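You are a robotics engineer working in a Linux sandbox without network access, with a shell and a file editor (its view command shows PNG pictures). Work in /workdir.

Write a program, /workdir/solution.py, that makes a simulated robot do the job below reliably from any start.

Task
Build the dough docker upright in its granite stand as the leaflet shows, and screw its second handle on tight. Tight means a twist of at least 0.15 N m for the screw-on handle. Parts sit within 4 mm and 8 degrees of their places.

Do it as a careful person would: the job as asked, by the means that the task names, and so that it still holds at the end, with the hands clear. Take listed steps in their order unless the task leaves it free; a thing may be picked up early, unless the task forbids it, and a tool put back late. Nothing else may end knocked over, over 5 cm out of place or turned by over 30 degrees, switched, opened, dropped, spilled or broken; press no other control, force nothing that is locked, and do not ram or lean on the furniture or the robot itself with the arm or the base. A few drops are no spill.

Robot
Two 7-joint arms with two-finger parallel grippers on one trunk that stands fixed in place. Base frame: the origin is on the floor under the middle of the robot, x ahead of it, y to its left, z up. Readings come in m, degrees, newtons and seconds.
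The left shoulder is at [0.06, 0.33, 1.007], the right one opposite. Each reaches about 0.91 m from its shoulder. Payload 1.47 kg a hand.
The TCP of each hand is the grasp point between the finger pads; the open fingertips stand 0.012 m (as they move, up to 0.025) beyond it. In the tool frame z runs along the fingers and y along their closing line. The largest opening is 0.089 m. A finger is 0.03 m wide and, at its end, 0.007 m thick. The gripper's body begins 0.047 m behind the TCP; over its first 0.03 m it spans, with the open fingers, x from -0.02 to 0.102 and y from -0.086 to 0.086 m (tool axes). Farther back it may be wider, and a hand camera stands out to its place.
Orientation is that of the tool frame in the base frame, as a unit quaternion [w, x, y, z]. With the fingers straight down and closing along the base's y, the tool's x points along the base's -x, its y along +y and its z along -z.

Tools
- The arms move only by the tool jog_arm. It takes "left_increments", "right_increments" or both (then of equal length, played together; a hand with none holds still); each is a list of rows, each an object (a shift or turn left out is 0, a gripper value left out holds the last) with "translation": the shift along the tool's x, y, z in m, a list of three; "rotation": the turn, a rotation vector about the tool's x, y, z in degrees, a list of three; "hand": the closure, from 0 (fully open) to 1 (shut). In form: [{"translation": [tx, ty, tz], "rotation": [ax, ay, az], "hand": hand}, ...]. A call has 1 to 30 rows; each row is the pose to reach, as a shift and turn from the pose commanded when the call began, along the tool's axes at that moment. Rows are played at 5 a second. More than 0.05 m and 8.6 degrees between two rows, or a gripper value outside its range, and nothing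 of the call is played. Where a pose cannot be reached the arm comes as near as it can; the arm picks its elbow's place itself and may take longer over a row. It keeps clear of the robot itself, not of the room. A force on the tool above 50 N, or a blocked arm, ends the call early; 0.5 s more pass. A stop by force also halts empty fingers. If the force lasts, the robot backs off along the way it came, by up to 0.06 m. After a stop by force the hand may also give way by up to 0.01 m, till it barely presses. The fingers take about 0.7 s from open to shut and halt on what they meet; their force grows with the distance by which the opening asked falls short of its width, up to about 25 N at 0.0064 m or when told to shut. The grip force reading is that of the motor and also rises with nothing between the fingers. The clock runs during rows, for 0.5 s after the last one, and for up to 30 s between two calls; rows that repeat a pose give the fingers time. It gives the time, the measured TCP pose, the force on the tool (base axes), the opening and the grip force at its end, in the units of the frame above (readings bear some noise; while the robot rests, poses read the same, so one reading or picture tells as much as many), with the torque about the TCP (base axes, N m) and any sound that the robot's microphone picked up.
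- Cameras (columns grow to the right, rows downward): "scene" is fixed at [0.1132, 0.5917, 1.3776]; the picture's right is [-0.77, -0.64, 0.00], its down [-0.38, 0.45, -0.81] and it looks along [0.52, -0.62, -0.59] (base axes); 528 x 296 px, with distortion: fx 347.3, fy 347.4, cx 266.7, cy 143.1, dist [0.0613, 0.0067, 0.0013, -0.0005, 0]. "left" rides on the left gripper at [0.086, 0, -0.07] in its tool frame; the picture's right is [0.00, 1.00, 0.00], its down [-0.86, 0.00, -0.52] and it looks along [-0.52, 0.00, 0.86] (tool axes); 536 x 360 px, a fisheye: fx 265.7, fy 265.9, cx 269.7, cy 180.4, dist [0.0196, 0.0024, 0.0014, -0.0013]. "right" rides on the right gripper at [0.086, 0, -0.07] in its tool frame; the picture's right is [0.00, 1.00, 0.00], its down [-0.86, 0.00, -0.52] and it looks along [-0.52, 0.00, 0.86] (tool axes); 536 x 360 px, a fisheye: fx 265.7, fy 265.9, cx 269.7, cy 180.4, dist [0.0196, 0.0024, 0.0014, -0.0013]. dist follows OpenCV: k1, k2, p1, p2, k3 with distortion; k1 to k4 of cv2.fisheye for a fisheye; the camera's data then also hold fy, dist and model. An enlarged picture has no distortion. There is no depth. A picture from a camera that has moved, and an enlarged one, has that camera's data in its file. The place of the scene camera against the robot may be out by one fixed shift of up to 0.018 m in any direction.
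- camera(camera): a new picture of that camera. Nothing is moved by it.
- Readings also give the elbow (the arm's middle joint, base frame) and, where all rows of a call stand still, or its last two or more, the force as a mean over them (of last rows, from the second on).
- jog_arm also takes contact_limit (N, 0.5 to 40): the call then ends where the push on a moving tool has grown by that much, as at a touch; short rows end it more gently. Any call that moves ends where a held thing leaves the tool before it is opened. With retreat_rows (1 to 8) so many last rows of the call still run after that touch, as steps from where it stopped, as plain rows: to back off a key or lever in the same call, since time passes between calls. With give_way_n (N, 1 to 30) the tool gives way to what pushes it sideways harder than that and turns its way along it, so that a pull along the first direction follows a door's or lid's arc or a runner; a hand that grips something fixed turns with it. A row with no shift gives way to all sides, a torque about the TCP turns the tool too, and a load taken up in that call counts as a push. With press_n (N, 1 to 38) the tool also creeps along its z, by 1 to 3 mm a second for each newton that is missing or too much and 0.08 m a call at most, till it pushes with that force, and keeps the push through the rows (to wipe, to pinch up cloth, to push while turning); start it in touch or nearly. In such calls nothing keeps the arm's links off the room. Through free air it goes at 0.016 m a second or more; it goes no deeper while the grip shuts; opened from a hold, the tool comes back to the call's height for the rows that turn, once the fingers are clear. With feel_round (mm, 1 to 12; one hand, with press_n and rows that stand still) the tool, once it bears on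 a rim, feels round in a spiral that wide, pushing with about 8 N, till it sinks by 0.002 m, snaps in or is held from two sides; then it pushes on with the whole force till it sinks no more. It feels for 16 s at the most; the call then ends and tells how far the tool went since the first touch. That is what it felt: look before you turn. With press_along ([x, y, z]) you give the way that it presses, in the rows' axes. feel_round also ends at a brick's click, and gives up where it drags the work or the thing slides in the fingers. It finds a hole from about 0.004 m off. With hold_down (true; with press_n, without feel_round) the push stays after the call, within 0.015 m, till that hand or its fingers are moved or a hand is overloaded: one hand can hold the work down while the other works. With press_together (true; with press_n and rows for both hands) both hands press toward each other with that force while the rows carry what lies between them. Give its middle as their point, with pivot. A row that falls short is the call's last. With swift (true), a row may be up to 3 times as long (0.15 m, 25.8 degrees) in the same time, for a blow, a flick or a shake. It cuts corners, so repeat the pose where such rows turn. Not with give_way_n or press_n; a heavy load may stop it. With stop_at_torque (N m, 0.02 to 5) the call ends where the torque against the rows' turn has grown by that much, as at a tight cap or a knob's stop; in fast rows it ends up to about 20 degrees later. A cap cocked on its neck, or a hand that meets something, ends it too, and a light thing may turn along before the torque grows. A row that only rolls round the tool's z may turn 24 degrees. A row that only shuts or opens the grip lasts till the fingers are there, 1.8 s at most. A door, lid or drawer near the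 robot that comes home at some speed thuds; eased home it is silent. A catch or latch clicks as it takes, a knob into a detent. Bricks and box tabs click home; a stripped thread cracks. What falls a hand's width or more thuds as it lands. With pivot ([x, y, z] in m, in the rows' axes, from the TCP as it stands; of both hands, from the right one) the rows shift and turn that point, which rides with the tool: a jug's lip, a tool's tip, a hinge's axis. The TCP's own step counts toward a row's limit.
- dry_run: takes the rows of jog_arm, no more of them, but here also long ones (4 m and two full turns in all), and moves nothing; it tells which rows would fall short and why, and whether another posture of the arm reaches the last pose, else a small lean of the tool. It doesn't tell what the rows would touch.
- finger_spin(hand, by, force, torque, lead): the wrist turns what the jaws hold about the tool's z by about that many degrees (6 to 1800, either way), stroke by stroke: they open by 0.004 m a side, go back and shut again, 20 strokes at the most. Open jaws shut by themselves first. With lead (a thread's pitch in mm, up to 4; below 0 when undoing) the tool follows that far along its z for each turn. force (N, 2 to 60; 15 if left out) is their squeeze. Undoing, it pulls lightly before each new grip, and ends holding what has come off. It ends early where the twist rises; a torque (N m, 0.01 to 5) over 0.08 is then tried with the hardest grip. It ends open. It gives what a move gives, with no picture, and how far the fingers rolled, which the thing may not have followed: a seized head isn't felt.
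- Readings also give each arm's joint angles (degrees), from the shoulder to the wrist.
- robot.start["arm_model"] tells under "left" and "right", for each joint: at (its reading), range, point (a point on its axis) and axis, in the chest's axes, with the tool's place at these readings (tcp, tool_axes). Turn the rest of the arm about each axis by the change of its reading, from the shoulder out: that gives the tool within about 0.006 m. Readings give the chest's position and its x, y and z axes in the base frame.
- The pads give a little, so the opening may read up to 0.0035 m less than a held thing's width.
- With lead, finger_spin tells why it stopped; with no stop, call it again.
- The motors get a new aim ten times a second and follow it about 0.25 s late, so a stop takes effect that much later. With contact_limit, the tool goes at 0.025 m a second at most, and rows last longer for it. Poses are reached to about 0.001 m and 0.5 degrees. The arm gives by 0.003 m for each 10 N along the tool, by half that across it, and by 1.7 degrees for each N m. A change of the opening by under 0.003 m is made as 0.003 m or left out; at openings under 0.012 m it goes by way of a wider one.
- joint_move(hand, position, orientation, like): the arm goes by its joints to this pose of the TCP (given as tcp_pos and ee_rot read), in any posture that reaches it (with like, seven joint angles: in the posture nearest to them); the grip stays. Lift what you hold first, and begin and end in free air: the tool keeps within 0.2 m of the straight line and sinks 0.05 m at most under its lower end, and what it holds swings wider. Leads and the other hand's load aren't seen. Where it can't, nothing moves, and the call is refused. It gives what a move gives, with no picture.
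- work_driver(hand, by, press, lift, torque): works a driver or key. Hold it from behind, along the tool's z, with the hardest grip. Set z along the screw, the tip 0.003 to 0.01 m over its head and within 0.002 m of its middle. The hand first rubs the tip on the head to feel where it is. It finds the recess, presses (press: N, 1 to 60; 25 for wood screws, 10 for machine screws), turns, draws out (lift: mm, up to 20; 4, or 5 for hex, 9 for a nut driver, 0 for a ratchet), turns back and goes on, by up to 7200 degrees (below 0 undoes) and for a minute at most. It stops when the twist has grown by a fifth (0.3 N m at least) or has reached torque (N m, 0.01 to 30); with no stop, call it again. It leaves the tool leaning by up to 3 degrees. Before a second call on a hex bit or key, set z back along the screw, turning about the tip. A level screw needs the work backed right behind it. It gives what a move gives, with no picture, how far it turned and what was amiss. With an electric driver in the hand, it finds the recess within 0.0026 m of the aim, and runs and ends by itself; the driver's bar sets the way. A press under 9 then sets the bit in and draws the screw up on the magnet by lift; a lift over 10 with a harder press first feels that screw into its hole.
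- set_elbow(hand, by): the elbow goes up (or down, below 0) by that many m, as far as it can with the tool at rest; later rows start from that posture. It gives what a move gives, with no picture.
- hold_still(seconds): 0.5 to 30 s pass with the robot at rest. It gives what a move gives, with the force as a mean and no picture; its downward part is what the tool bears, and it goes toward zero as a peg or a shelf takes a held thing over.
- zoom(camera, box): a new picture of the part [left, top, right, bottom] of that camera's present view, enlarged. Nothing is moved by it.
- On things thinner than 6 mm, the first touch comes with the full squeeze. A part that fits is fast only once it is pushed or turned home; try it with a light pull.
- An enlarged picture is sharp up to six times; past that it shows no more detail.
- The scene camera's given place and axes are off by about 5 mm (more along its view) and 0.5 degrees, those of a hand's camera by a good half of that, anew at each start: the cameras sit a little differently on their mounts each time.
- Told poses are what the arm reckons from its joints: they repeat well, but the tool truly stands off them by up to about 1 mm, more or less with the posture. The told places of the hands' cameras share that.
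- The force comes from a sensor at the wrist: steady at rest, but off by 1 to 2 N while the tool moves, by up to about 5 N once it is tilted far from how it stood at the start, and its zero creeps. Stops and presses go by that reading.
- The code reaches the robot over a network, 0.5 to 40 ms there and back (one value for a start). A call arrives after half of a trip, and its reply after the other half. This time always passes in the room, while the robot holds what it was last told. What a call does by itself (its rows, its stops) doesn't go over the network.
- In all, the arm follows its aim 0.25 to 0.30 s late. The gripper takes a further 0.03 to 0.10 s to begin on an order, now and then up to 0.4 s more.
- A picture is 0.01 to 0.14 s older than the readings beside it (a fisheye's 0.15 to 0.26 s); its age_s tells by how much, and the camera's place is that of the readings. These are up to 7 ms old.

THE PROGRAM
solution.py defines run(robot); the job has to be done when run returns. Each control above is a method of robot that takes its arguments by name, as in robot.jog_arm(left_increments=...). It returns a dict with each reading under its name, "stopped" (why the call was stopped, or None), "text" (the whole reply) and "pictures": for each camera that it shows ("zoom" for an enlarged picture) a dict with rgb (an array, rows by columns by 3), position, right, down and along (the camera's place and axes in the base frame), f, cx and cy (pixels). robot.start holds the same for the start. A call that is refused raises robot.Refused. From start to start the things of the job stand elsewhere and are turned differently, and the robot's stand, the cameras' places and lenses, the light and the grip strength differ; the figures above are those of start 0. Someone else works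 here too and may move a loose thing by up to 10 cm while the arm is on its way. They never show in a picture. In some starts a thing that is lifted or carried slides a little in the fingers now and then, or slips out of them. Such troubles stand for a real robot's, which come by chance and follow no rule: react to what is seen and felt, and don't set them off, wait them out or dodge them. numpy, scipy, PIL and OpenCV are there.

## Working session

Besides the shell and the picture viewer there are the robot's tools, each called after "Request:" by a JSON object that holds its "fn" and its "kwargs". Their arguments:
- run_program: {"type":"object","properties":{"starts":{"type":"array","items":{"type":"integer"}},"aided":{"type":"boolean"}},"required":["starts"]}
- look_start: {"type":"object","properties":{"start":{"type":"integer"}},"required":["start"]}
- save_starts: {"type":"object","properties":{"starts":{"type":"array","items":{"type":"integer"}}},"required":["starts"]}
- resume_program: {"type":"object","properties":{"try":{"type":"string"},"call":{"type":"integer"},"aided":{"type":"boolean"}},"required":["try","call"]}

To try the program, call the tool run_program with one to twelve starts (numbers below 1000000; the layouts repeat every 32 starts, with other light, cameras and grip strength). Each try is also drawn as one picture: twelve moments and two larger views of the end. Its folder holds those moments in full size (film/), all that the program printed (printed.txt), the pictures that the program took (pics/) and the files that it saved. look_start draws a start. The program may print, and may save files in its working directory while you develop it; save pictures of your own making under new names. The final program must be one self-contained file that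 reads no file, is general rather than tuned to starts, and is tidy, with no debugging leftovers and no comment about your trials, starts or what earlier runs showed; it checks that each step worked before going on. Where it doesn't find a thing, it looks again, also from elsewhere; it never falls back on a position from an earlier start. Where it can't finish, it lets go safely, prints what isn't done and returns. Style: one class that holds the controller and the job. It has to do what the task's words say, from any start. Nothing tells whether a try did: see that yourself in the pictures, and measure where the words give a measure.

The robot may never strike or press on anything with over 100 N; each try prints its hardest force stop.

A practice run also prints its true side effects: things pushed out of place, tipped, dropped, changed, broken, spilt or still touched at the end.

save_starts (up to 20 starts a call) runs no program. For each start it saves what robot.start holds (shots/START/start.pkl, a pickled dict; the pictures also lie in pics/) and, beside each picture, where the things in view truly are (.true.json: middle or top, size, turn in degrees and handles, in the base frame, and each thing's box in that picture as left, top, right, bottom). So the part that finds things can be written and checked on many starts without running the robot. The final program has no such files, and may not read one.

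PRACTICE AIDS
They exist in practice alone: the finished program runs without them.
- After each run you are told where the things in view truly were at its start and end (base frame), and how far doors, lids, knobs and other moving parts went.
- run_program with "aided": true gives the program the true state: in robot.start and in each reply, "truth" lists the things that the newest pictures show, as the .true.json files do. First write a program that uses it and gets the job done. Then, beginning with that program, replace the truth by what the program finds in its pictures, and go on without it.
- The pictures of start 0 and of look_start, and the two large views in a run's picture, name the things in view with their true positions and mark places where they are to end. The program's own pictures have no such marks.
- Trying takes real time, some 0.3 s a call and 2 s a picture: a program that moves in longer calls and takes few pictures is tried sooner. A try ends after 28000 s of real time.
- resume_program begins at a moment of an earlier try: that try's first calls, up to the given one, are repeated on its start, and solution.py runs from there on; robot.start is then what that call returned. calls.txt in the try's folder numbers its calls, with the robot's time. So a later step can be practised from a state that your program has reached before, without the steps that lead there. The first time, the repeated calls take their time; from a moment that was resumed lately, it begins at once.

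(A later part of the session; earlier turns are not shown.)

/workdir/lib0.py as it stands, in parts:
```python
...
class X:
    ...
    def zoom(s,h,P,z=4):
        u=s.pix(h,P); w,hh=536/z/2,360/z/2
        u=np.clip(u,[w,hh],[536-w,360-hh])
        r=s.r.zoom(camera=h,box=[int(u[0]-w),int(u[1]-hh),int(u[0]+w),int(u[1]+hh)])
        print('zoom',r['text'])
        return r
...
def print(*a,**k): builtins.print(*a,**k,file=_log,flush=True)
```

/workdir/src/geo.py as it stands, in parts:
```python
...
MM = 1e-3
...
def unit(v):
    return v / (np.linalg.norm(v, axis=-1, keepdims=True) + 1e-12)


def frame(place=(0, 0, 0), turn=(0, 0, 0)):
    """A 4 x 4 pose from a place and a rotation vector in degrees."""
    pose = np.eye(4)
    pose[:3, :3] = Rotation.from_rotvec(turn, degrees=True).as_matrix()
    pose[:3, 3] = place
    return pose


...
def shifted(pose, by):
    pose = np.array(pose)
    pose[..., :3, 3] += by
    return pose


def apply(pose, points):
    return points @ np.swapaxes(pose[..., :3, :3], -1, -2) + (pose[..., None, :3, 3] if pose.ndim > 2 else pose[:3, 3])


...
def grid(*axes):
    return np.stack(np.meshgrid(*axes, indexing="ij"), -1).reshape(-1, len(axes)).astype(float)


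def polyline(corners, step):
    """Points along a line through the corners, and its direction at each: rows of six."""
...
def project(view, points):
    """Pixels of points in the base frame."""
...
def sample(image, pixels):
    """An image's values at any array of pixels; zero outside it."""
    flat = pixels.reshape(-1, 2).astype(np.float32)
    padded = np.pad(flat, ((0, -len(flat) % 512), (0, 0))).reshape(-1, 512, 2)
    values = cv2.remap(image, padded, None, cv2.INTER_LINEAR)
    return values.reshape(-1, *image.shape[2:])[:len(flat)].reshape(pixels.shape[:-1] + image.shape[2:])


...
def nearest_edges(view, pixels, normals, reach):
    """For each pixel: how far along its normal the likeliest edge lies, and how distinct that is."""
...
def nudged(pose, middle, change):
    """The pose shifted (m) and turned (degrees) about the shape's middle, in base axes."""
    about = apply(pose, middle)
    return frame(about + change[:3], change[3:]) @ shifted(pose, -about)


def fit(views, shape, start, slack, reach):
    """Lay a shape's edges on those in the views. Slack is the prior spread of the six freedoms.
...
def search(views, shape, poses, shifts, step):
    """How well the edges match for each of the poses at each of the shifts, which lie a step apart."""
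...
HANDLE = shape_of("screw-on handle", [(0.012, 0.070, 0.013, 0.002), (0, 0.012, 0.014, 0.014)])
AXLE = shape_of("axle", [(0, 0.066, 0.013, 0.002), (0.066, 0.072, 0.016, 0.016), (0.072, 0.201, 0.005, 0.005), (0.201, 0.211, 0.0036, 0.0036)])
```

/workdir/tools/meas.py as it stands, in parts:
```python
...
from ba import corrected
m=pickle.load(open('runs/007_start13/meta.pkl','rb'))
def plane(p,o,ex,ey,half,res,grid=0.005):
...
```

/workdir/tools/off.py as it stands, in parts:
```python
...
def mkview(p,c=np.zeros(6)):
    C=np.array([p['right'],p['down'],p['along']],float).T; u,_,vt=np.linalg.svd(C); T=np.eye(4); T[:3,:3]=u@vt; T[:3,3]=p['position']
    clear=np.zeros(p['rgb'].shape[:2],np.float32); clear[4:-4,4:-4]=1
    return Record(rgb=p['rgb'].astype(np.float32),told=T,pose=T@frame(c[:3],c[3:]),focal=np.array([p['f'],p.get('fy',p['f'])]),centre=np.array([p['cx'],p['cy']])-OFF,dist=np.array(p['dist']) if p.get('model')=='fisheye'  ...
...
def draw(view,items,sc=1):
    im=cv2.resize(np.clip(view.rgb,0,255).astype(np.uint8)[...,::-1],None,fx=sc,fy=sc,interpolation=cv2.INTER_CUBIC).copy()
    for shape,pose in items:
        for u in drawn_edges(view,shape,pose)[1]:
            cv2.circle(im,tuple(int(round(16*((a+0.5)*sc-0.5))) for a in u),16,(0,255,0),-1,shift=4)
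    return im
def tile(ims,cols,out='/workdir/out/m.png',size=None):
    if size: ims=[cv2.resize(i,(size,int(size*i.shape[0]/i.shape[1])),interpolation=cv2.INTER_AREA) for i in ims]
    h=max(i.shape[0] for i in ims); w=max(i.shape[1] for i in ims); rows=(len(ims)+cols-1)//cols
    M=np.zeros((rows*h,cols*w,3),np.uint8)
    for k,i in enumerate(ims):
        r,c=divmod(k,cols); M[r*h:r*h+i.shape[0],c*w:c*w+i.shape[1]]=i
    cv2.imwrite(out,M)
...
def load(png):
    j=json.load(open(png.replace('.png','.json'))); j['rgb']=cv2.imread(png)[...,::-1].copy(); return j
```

```bash
cd /workdir && cat runs/015_start13/log.txt | cut -c1-200 | grep -E '^(STOP|turn|pull|press|down)' | head -24
```

```text
press [0.639, -0.0378, 1.0266] [-0.4, -0.3, 3.8] 1.0]]
pull [0.6386, -0.038, 1.0297] [-0.12, -0.06, -0.79] None
press [0.6389, -0.0377, 1.0263] [-0.1, -0.1, 2.6] 1.0]]
turn 15 [0.639, -0.0374, 1.0266] [0.0, -0.4, 4.0] [0.0, -0.01, 0.0] 1.0]]
pull [0.6387, -0.0375, 1.0298] [-0.23, -0.08, -0.9] None
press [0.6389, -0.0374, 1.0267] [-0.3, -0.2, 2.7] 1.0]]
turn 30 [0.6389, -0.0377, 1.0267] [-0.2, -0.1, 2.7] [0.02, -0.02, 0.0] 1.0]]
pull [0.6383, -0.0378, 1.0296] [-0.09, -0.08, -0.84] None
press [0.6388, -0.0374, 1.0266] [-0.2, -0.3, 3.6] 1.0]]
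turn 45 [0.6391, -0.0377, 1.0266] [-0.5, 0.0, 4.1] [0.0, 0.01, 0.0] 1.0]]
pull [0.6389, -0.0382, 1.0297] [-0.11, -0.06, -0.85] None
press [0.6391, -0.0382, 1.0267] [-0.3, -0.2, 2.9] 1.0]]
turn 60 [0.6392, -0.038, 1.0267] [-0.1, -0.5, 4.1] [0.03, 0.0, -0.01] 1.0]]
pull [0.6385, -0.038, 1.0297] [-0.13, -0.13, -0.71] None
press [0.6391, -0.0378, 1.0266] [-0.2, -0.3, 3.0] 1.0]]
turn 75 [0.6394, -0.0379, 1.0266] [-0.2, -0.2, 3.6] [0.03, 0.01, -0.01] 1.0]]
pull [0.639, -0.0383, 1.0295] [-0.06, -0.06, -0.88] None
press [0.6394, -0.0381, 1.0266] [-0.4, -0.3, 3.8] 1.0]]
turn 90 [0.6386, -0.0378, 1.0266] [0.0, -0.4, 2.8] [0.02, -0.01, -0.01] 1.0]]
pull [0.6394, -0.038, 1.0297] [-0.09, -0.16, -0.92] None
down [0.6393, -0.0376, 1.0266]
```

View /workdir/runs/015_start13/film.png

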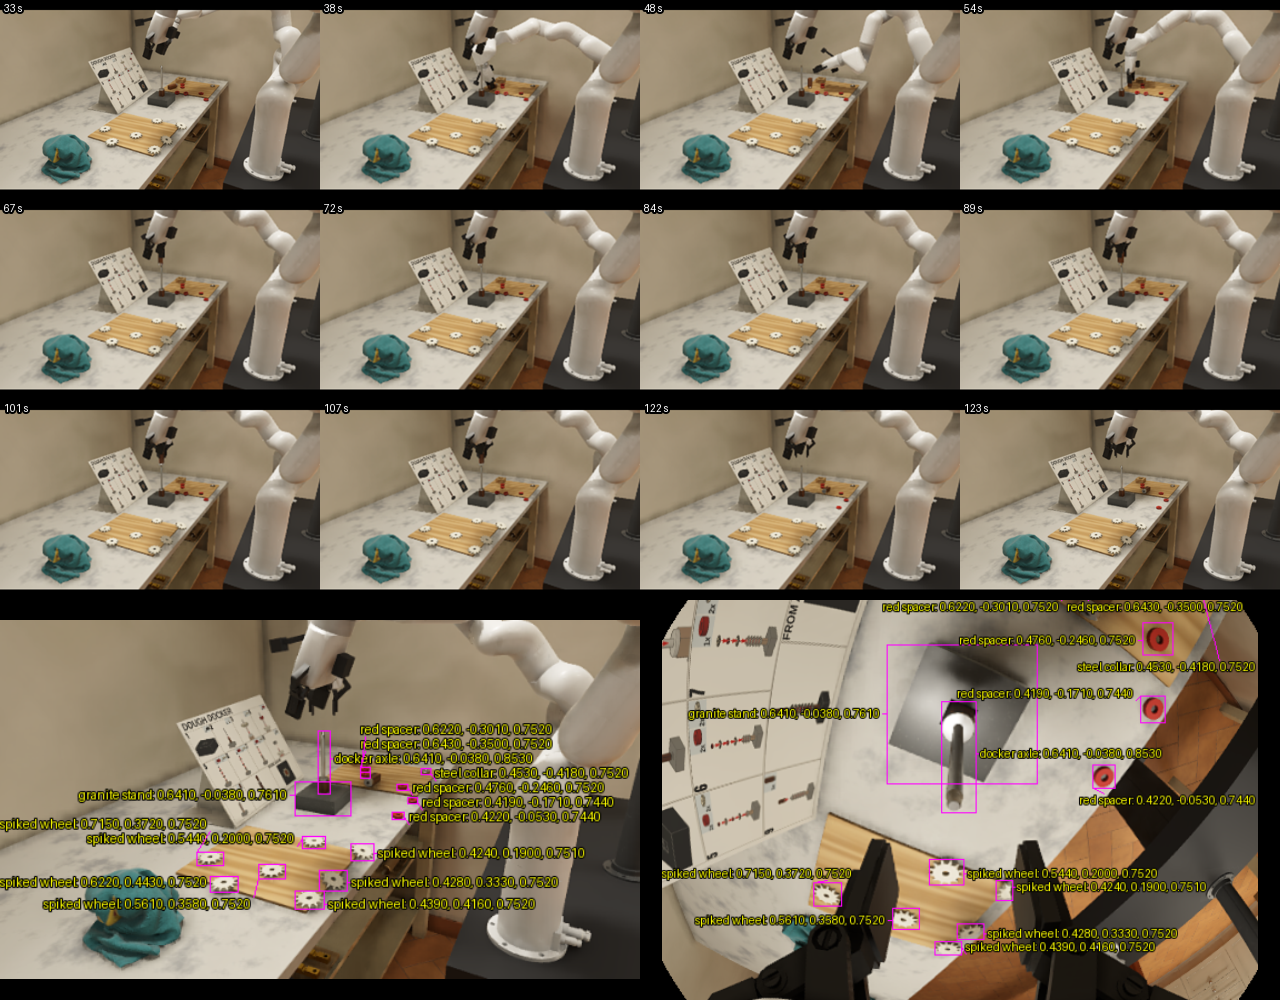

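```bash
cd /workdir && cat > /tmp/h.py <<'EOF'
import os; os.environ['OMP_NUM_THREADS']='1'
import sys; sys.path[:0]=['/workdir/tools']
from off import *
cal=pickle.load(open('runs/007_start13/cal.pkl','rb'))
ims=[]
for f in ['runs/013_start13/pics/059_zoom.png','runs/013_start13/pics/063_zoom.png']+sorted(glob.glob('runs/015_start13/pics/*zoom.png'))[-3:-2]:
    v=mkview(load(f),cal['right']); H=frame([0.641,-0.038,0.957 if '063' in f else 0.978],(0,0,27))
    a=np.arange(-10,11,1)*MM; sf=grid(a,a,[0]); mk=search([v],HANDLE,[H],sf,0.001)
    H,s=fit([v],HANDLE,shifted(H,sf[mk.argmax()]),[.003,.003,.002,1,1,2],0.002)
    print(f,s,H[:3,3].round(4),H[:3,2].round(3))
    ims.append(draw(v,[(HANDLE,H),(AXLE,frame([0.641,-0.038,0.748],(0,0,3)))]))
tile(ims,5)
EOF
python3 /tmp/h.py; ls runs/015_start13/pics | grep png | tr '\n' ' '
```

```text
runs/013_start13/pics/059_zoom.png 0.6724954686414768 [ 0.6431 -0.0372  0.9789] [-0.011  0.003  1.   ]
runs/013_start13/pics/063_zoom.png 0.6577320492489142 [ 0.641  -0.0372  0.9576] [-0.007 -0.001  1.   ]
110_zoom.png 114_zoom.png 
```

View /workdir/out/m.png

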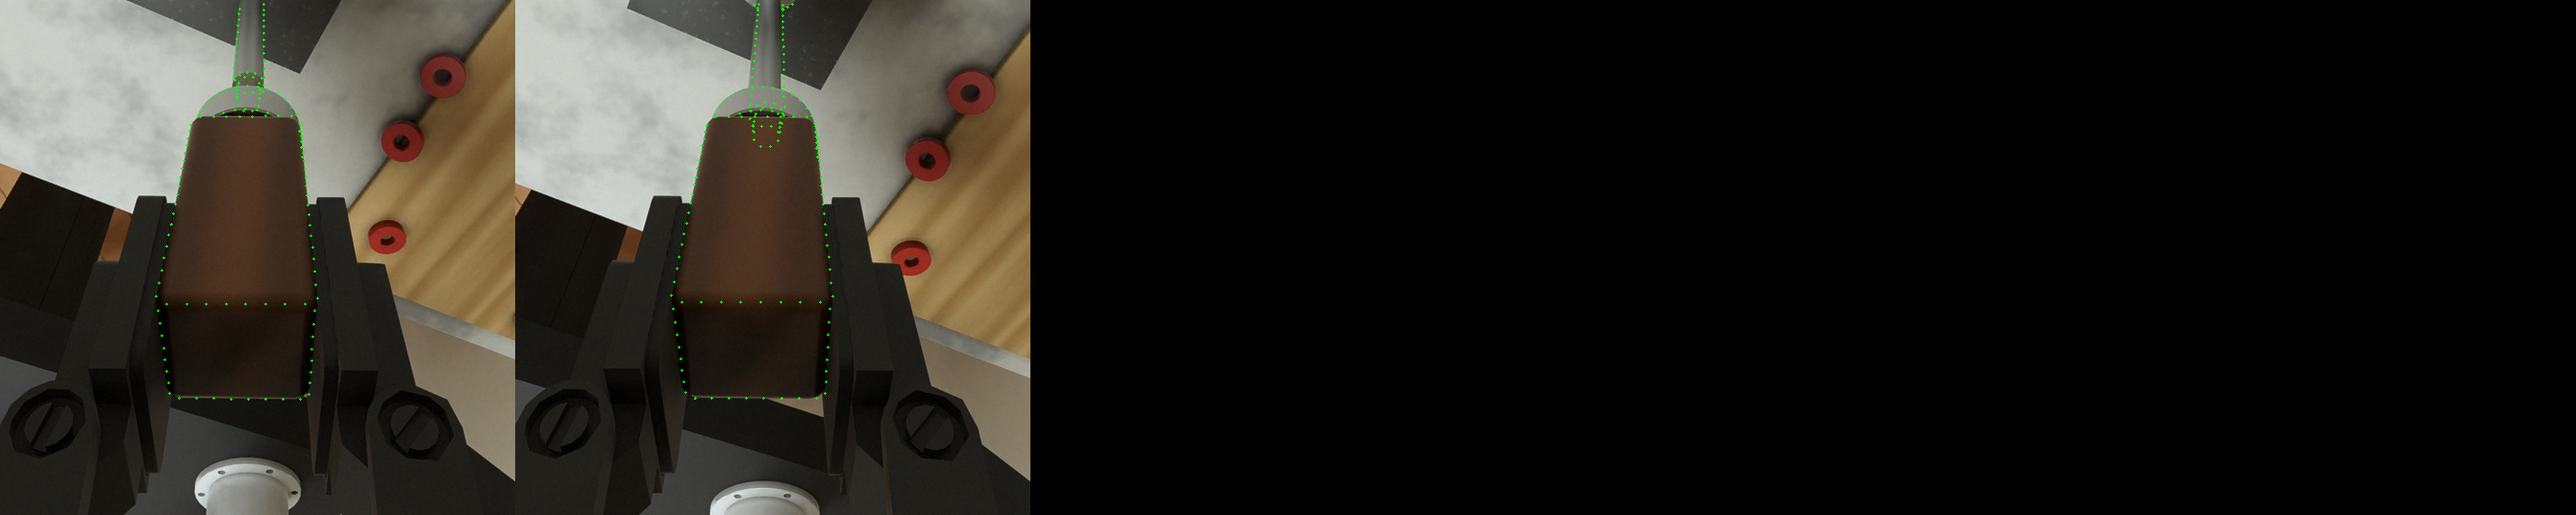

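```bash
cd /workdir
cat > tools/fing.py <<'EOF'
import os; os.environ['OMP_NUM_THREADS']='1'
from off import *
from scipy.optimize import least_squares
CAM=np.eye(4); CAM[:3,:3]=np.array([[0,1,0],[-0.8555,0,-0.5179],[-0.5179,0,0.8555]]).T; CAM[:3,3]=[0.086,0,-0.07]
m=pickle.load(open('runs/007_start13/meta.pkl','rb'))
# nominal camera in the tool frame, from told poses
acc=[]
for e in m:
    T=np.eye(4); T[:3,3],T[:3,:3]=e['pose']; acc.append(np.linalg.inv(T)@mkview(e['pic']).told)
A=np.mean(acc,0); print(A.round(5)); u,_,vt=np.linalg.svd(A[:3,:3]); CAM[:3,:3]=u@vt
sets=[[e['pic'] for e in m if e['h']==h and e['tag'] in('fingerL','fingerR')] for h in('right','left')]
for s in (3,6,9,14):
    fs=[f for f in sorted(glob.glob(f'runs/006_start{s}/pics/*zoom.png'))]
    ps=[load(f) for f in fs]; ps=[p for p in ps if p['f']>900]; print(s,len(ps),[round(p['f']) for p in ps])
    sets+=[ps[:2],ps[2:]]
def edges(x):
    a1,b1,a2,c2,a3,c3,b3=x*MM; g=0.0444; t=0.012; out=[]
    for s in(-1,1):
        for a,b in [((-a1,g,t-0.036),(-a1,g,t-0.004)),((-0.011,g,t-b1),(0.011,g,t-b1)),((a2,g+c2,t-0.012),(a2,g+c2,t-0.002)),((0.0145,g+0.003,t),(0.0145,g+0.006,t)),((a3,g+c3,t-0.030),(a3,g+c3,t-0.018))]:
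            out.append(polyline([np.array(a)*[1,s,1],np.array(b)*[1,s,1]],0.0007))
    return np.vstack(out)
x=np.array([14.5,0.8,15,6.8,15,9,0.]); cams=[]
views=[[mkview(p) for p in ps] for ps in sets]
for vs in views:
    for v in vs: v.pose=CAM.copy()
def shape(x): return Record(edges=edges(x),solids=[(1,1.001,0.001,0.001)],sides=False,middle=CAM[:3,3]+[-0.07,0,0.07])
poses=[]
for vs in views:
    a=np.arange(-9,9.1,1)*MM; sf=grid(a,a,a); mk=search(vs,shape(x),[np.eye(4)],sf,0.001); poses.append(frame(sf[mk.argmax()]))
for it in range(4):
    obs=[]
    for k,vs in enumerate(views):
        poses[k],s=fit(vs,shape(x),poses[k],[.003]*3+[.5]*3,0.0015 if it<2 else 0.0007)
        E=edges(x)
        for v in vs:
            px=project(v,apply(poses[k],E[:,:3])); al=unit(project(v,apply(poses[k],E[:,:3]+1e-4*E[:,3:]))-px); n=np.c_[-al[:,1],al[:,0]]
            off,d=nearest_edges(v,px,n,14 if it<2 else 5); ok=(sample(v.clear,px)>0.5)&(d>0.7); obs.append((k,v,ok,(px+n*off[:,None])[ok],n[ok]))
    def res(y):
        xx=y[:7]; E=edges(xx)[:,:3]; r=[(xx-x)*[0,0,10,0,10,0,10]]
        for k,v,ok,px,n in obs:
            T=nudged(poses[k],shape(x).middle,y[7+6*k:13+6*k]*([MM]*3+[1]*3)); r.append(((project(v,apply(T,E[ok]))-px)*n).sum(1))
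        return np.concatenate(r)
    so=least_squares(res,np.r_[x,np.zeros(6*len(views))],loss='cauchy',f_scale=0.7,max_nfev=15)
    poses=[nudged(poses[k],shape(x).middle,so.x[7+6*k:13+6*k]*([MM]*3+[1]*3)) for k in range(len(views))]; x=so.x[:7]
    print(x.round(2),np.median(np.abs(so.fun)))
cs=[]
for T in poses:
    c=np.linalg.inv(CAM)@np.linalg.inv(T)@CAM; cs.append(np.r_[c[:3,3]*1e3,Rotation.from_matrix(c[:3,:3]).as_rotvec(degrees=True)]); print(cs[-1].round(2))
print('mean',np.mean(cs,0).round(2),'sd',np.std(cs,0).round(2))
tile([draw(v,[(shape(x),poses[k])]) for k in(0,2,5) for v in views[k]],6,size=330)
EOF
cd /workdir && PYTHONPATH=tools python3 tools/fing.py
```

```text
Traceback (most recent call last):
  File "/workdir/tools/fing.py", line 2, in <module>
    from off import *
  File "/workdir/tools/off.py", line 2, in <module>
    from geo import *
  File "/workdir/src/geo.py", line 3, in <module>
    import cv2
ModuleNotFoundError: No module named 'cv2'
```

View /workdir/out/m.png

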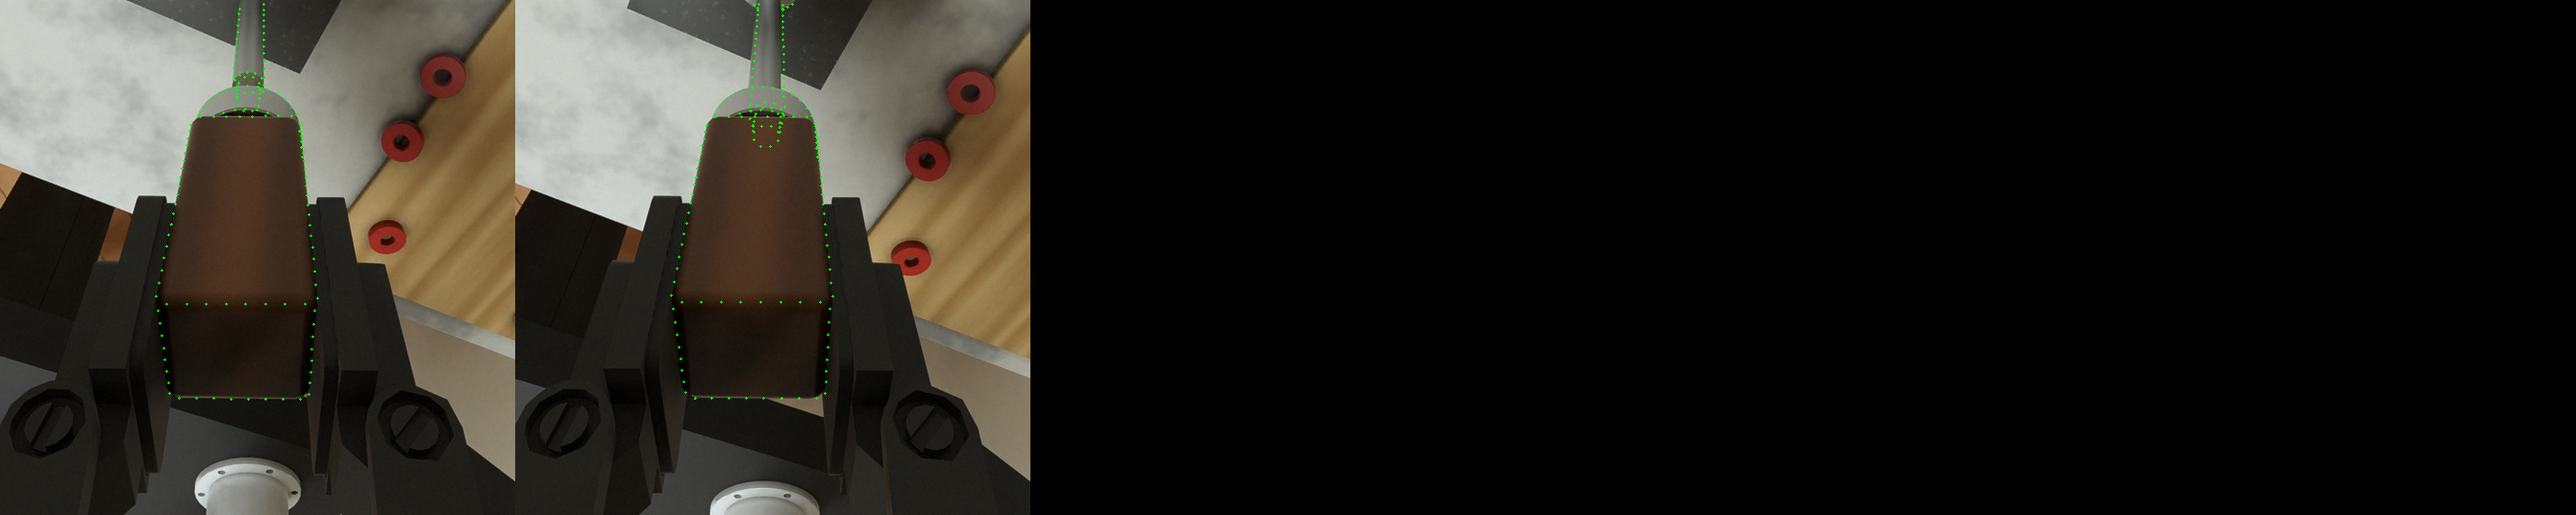

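```bash
cd /workdir && python3 tools/fing.py
```

```text
[[-5.7000e-04 -8.5600e-01 -5.1697e-01  8.6320e-02]
 [ 1.0000e+00 -3.8000e-04 -4.8000e-04 -2.6000e-04]
 [ 2.2000e-04 -5.1697e-01  8.5600e-01 -6.9920e-02]
 [ 0.0000e+00  0.0000e+00  0.0000e+00  1.0000e+00]]
3 0 []
6 0 []
9 0 []
14 0 []
[14.55  0.52 16.07  6.92 14.98  8.82 -0.  ] 0.09173000129483996
[15.32 -0.35 16.08  6.35 14.97  8.27 -0.  ] 0.0672705973637916
[15.28 -0.3  16.09  6.37 14.95  8.31 -0.  ] 0.0688394278918179
[15.27 -0.28 16.1   6.38 14.94  8.33 -0.  ] 0.07268807758727755
[ 2.86 -1.85  6.21 -0.01  0.02 -0.48]
[-0.42  0.93 -5.42  0.15  0.3  -0.27]
[ 61.02  83.36 206.94 108.69 -98.75  -5.98]
[  27.35  184.91  164.86  -20.3  -158.85   78.34]
[-35.29 265.35 -12.34  46.61 -84.39  15.9 ]
[-260.05  162.14   35.34  -16.84   25.43    5.21]
[-300.49  299.42  -22.45   47.07  -29.5    41.72]
[ 34.97  13.36 315.91 -19.23 120.07  15.48]
[ 18.92  -3.6    3.59  -6.14 -12.22   6.31]
[  1.75 -51.08   1.87  -6.82   1.43  -2.6 ]
mean [-44.94  95.29  69.45  13.32 -23.65  15.36] sd [120.43 118.11 111.16  39.47  72.53  24.74]
```

```bash
cd /workdir && python3 - <<'EOF'
s=open('tools/fing.py').read()
s=s.replace("for s in (3,6,9,14):","for s in ():").replace("a1,b1,a2,c2,a3,c3,b3=x*MM; g=0.0444;","a1,b1,a2,c2,a3,c3,b3=x*MM; g=0.0444+b3;")
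s=s.replace("r=[(xx-x)*[0,0,10,0,10,0,10]]","T=nudged(poses[0],shape(x).middle,y[7:13]*([MM]*3+[1]*3)); c=np.linalg.inv(CAM)@np.linalg.inv(T)@CAM; r=[(xx-x)*[0,0,0.1,0,10,0,0],3*(np.r_[c[1:3,3]*1e3,10*Rotation.from_matrix(c[:3,:3]).as_rotvec(degrees=True)[0]]-[-1.73,4.52,-0.7])]")
s=s.replace("tile([draw(v,[(shape(x),poses[k])]) for k in(0,2,5) for v in views[k]],6,size=330)","""ims=[draw(v,[(shape(x),poses[k])]) for k in(0,1) for v in views[k]]
pickle.dump({h:np.r_[c[:3]*1e-3,c[3:]] for h,c in zip(('right','left'),cs)},open('runs/007_start13/calf.pkl','wb'))
c=np.r_[cs[1][:3]*1e-3,cs[1][3:]]
for e in [e for e in m if e['tag']=='wheel']:
    v=mkview(e['pic'],c); a=np.arange(0.032,-0.032,-0.00012); P=grid(a+0.561,a+0.358,[0.757]).reshape(len(a),len(a),3); im=sample(v.rgb,project(v,P))[...,::-1].astype(np.uint8).copy()
    for r in (5.25,6,20,21,28): cv2.circle(im,(len(a)//2,len(a)//2),int(r/0.12),(0,255,0),1)
    ims.append(im)
tile(ims,3)""")
open('tools/fing.py','w').write(s)
EOF
python3 tools/fing.py
```

```text
[[-5.7000e-04 -8.5600e-01 -5.1697e-01  8.6320e-02]
 [ 1.0000e+00 -3.8000e-04 -4.8000e-04 -2.6000e-04]
 [ 2.2000e-04 -5.1697e-01  8.5600e-01 -6.9920e-02]
 [ 0.0000e+00  0.0000e+00  0.0000e+00  1.0000e+00]]
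[14.66  0.76 17.35  6.23 14.98  9.06  0.48] 0.09377539740018637
[13.14  1.77 18.62  5.79 14.97  9.53 -0.44] 0.10464597399783426
[10.87  3.5  20.26  5.59 14.94 10.5  -1.44] 0.1145205117477881
[ 9.35  4.7  21.17  5.58 14.84 11.2  -2.12] 0.15039962376443156
[ 2.52 -2.26  4.5  -0.07  0.1  -0.5 ]
[-0.52  0.37 -6.53  0.05  0.35 -0.28]
mean [ 1.   -0.95 -1.02 -0.01  0.23 -0.39] sd [1.52 1.32 5.52 0.06 0.12 0.11]
```

View /workdir/out/m.png

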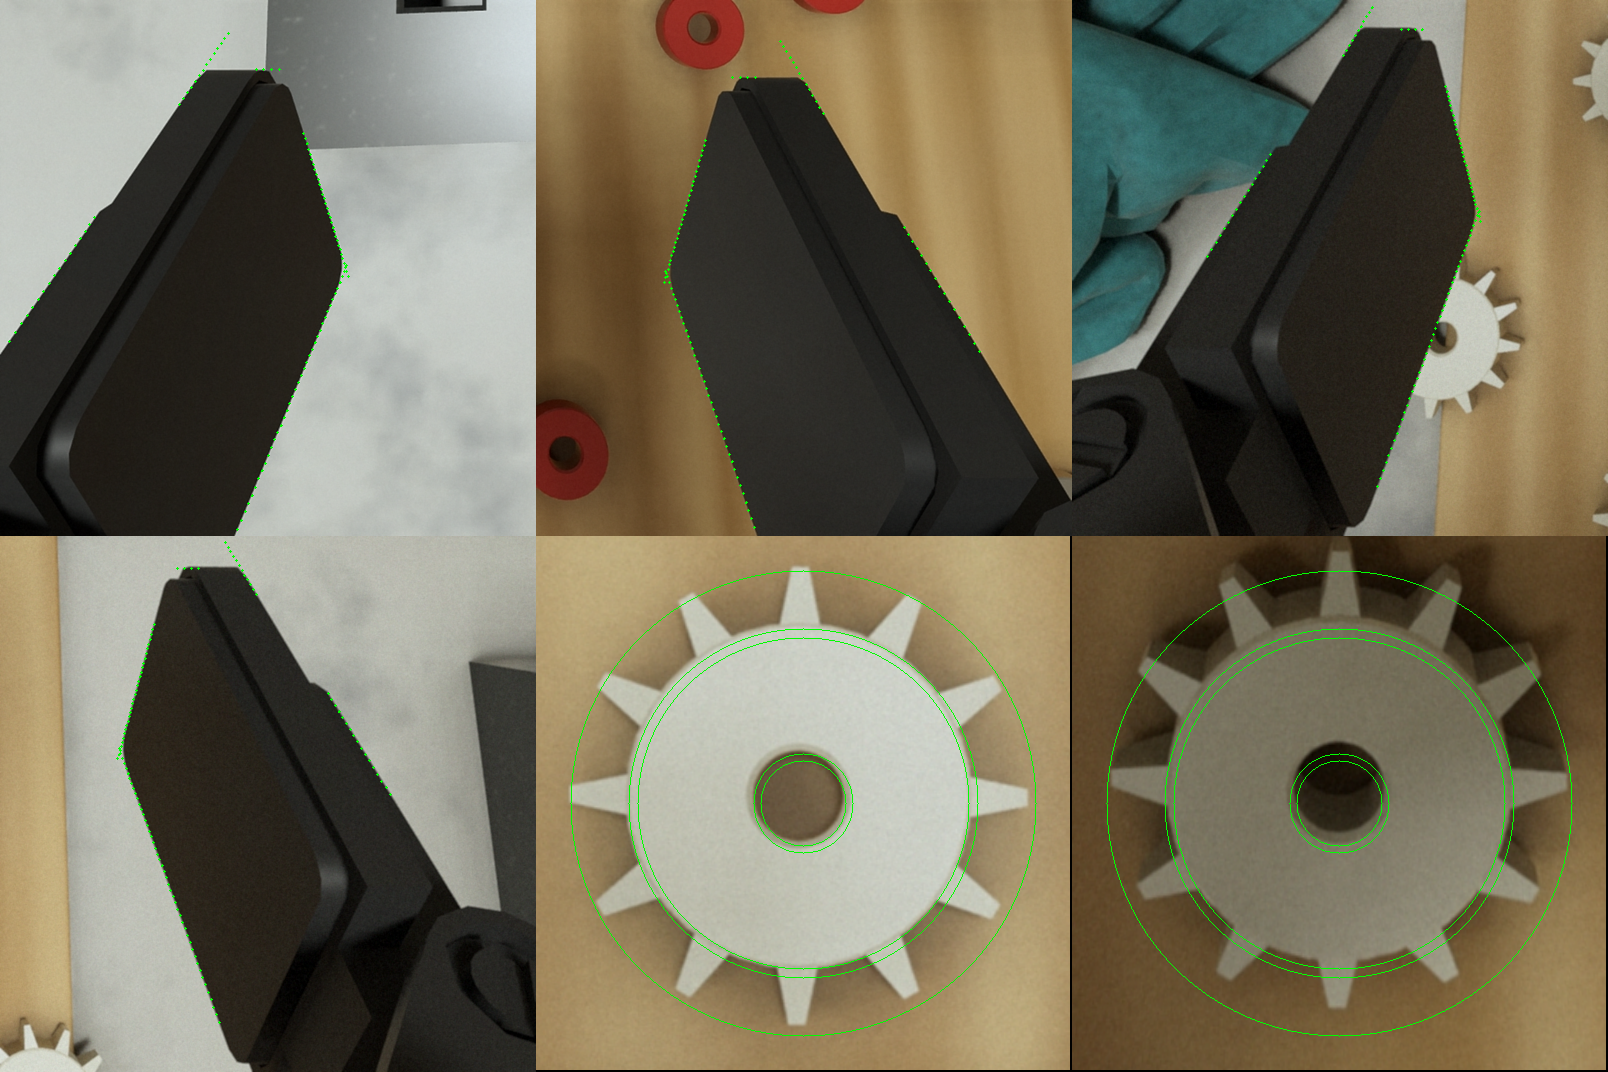

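```bash
cd /workdir && python3 - <<'EOF'
s=open('tools/fing.py').read()
s=s.replace("g=0.0444+b3;","g=0.0444;").replace("((0.0145,g+0.003,t),(0.0145,g+0.006,t))","((0.015,g+0.0035,t-b3),(0.015,g+0.0065,t-b3))")
s=s.replace("r=[(xx-x)*[0,0,0.1,0,10,0,0],3*(np.r_[c[1:3,3]*1e3,10*Rotation.from_matrix(c[:3,:3]).as_rotvec(degrees=True)[0]]-[-1.73,4.52,-0.7])]","r=[(xx-x)*[0,0,30,0,30,0,0],(c[1:3,3]*1e3-[-1.6,4.7])]")
s=s.replace("loss='cauchy',f_scale=0.7,max_nfev=15","loss='soft_l1',f_scale=0.5,max_nfev=40")
open('tools/fing.py','w').write(s)
EOF
python3 tools/fing.py | tail -7
```

```text
[14.    1.59 15.01  8.04 14.99  9.17  1.  ] 0.17962819184014628
[13.87  1.2  15.01  8.13 14.99  9.27  0.47] 0.16745205311679445
[13.86  1.18 15.01  8.14 14.98  9.28  0.43] 0.16409865163942997
[13.86  1.19 15.02  8.13 14.97  9.28  0.45] 0.16574559802743488
[ 2.17 -2.87  4.42 -0.33  0.31 -0.56]
[-0.43  0.55 -7.41  0.17  0.3  -0.27]
mean [ 0.87 -1.16 -1.5  -0.08  0.31 -0.41] sd [1.3  1.71 5.91 0.25 0.   0.15]
```

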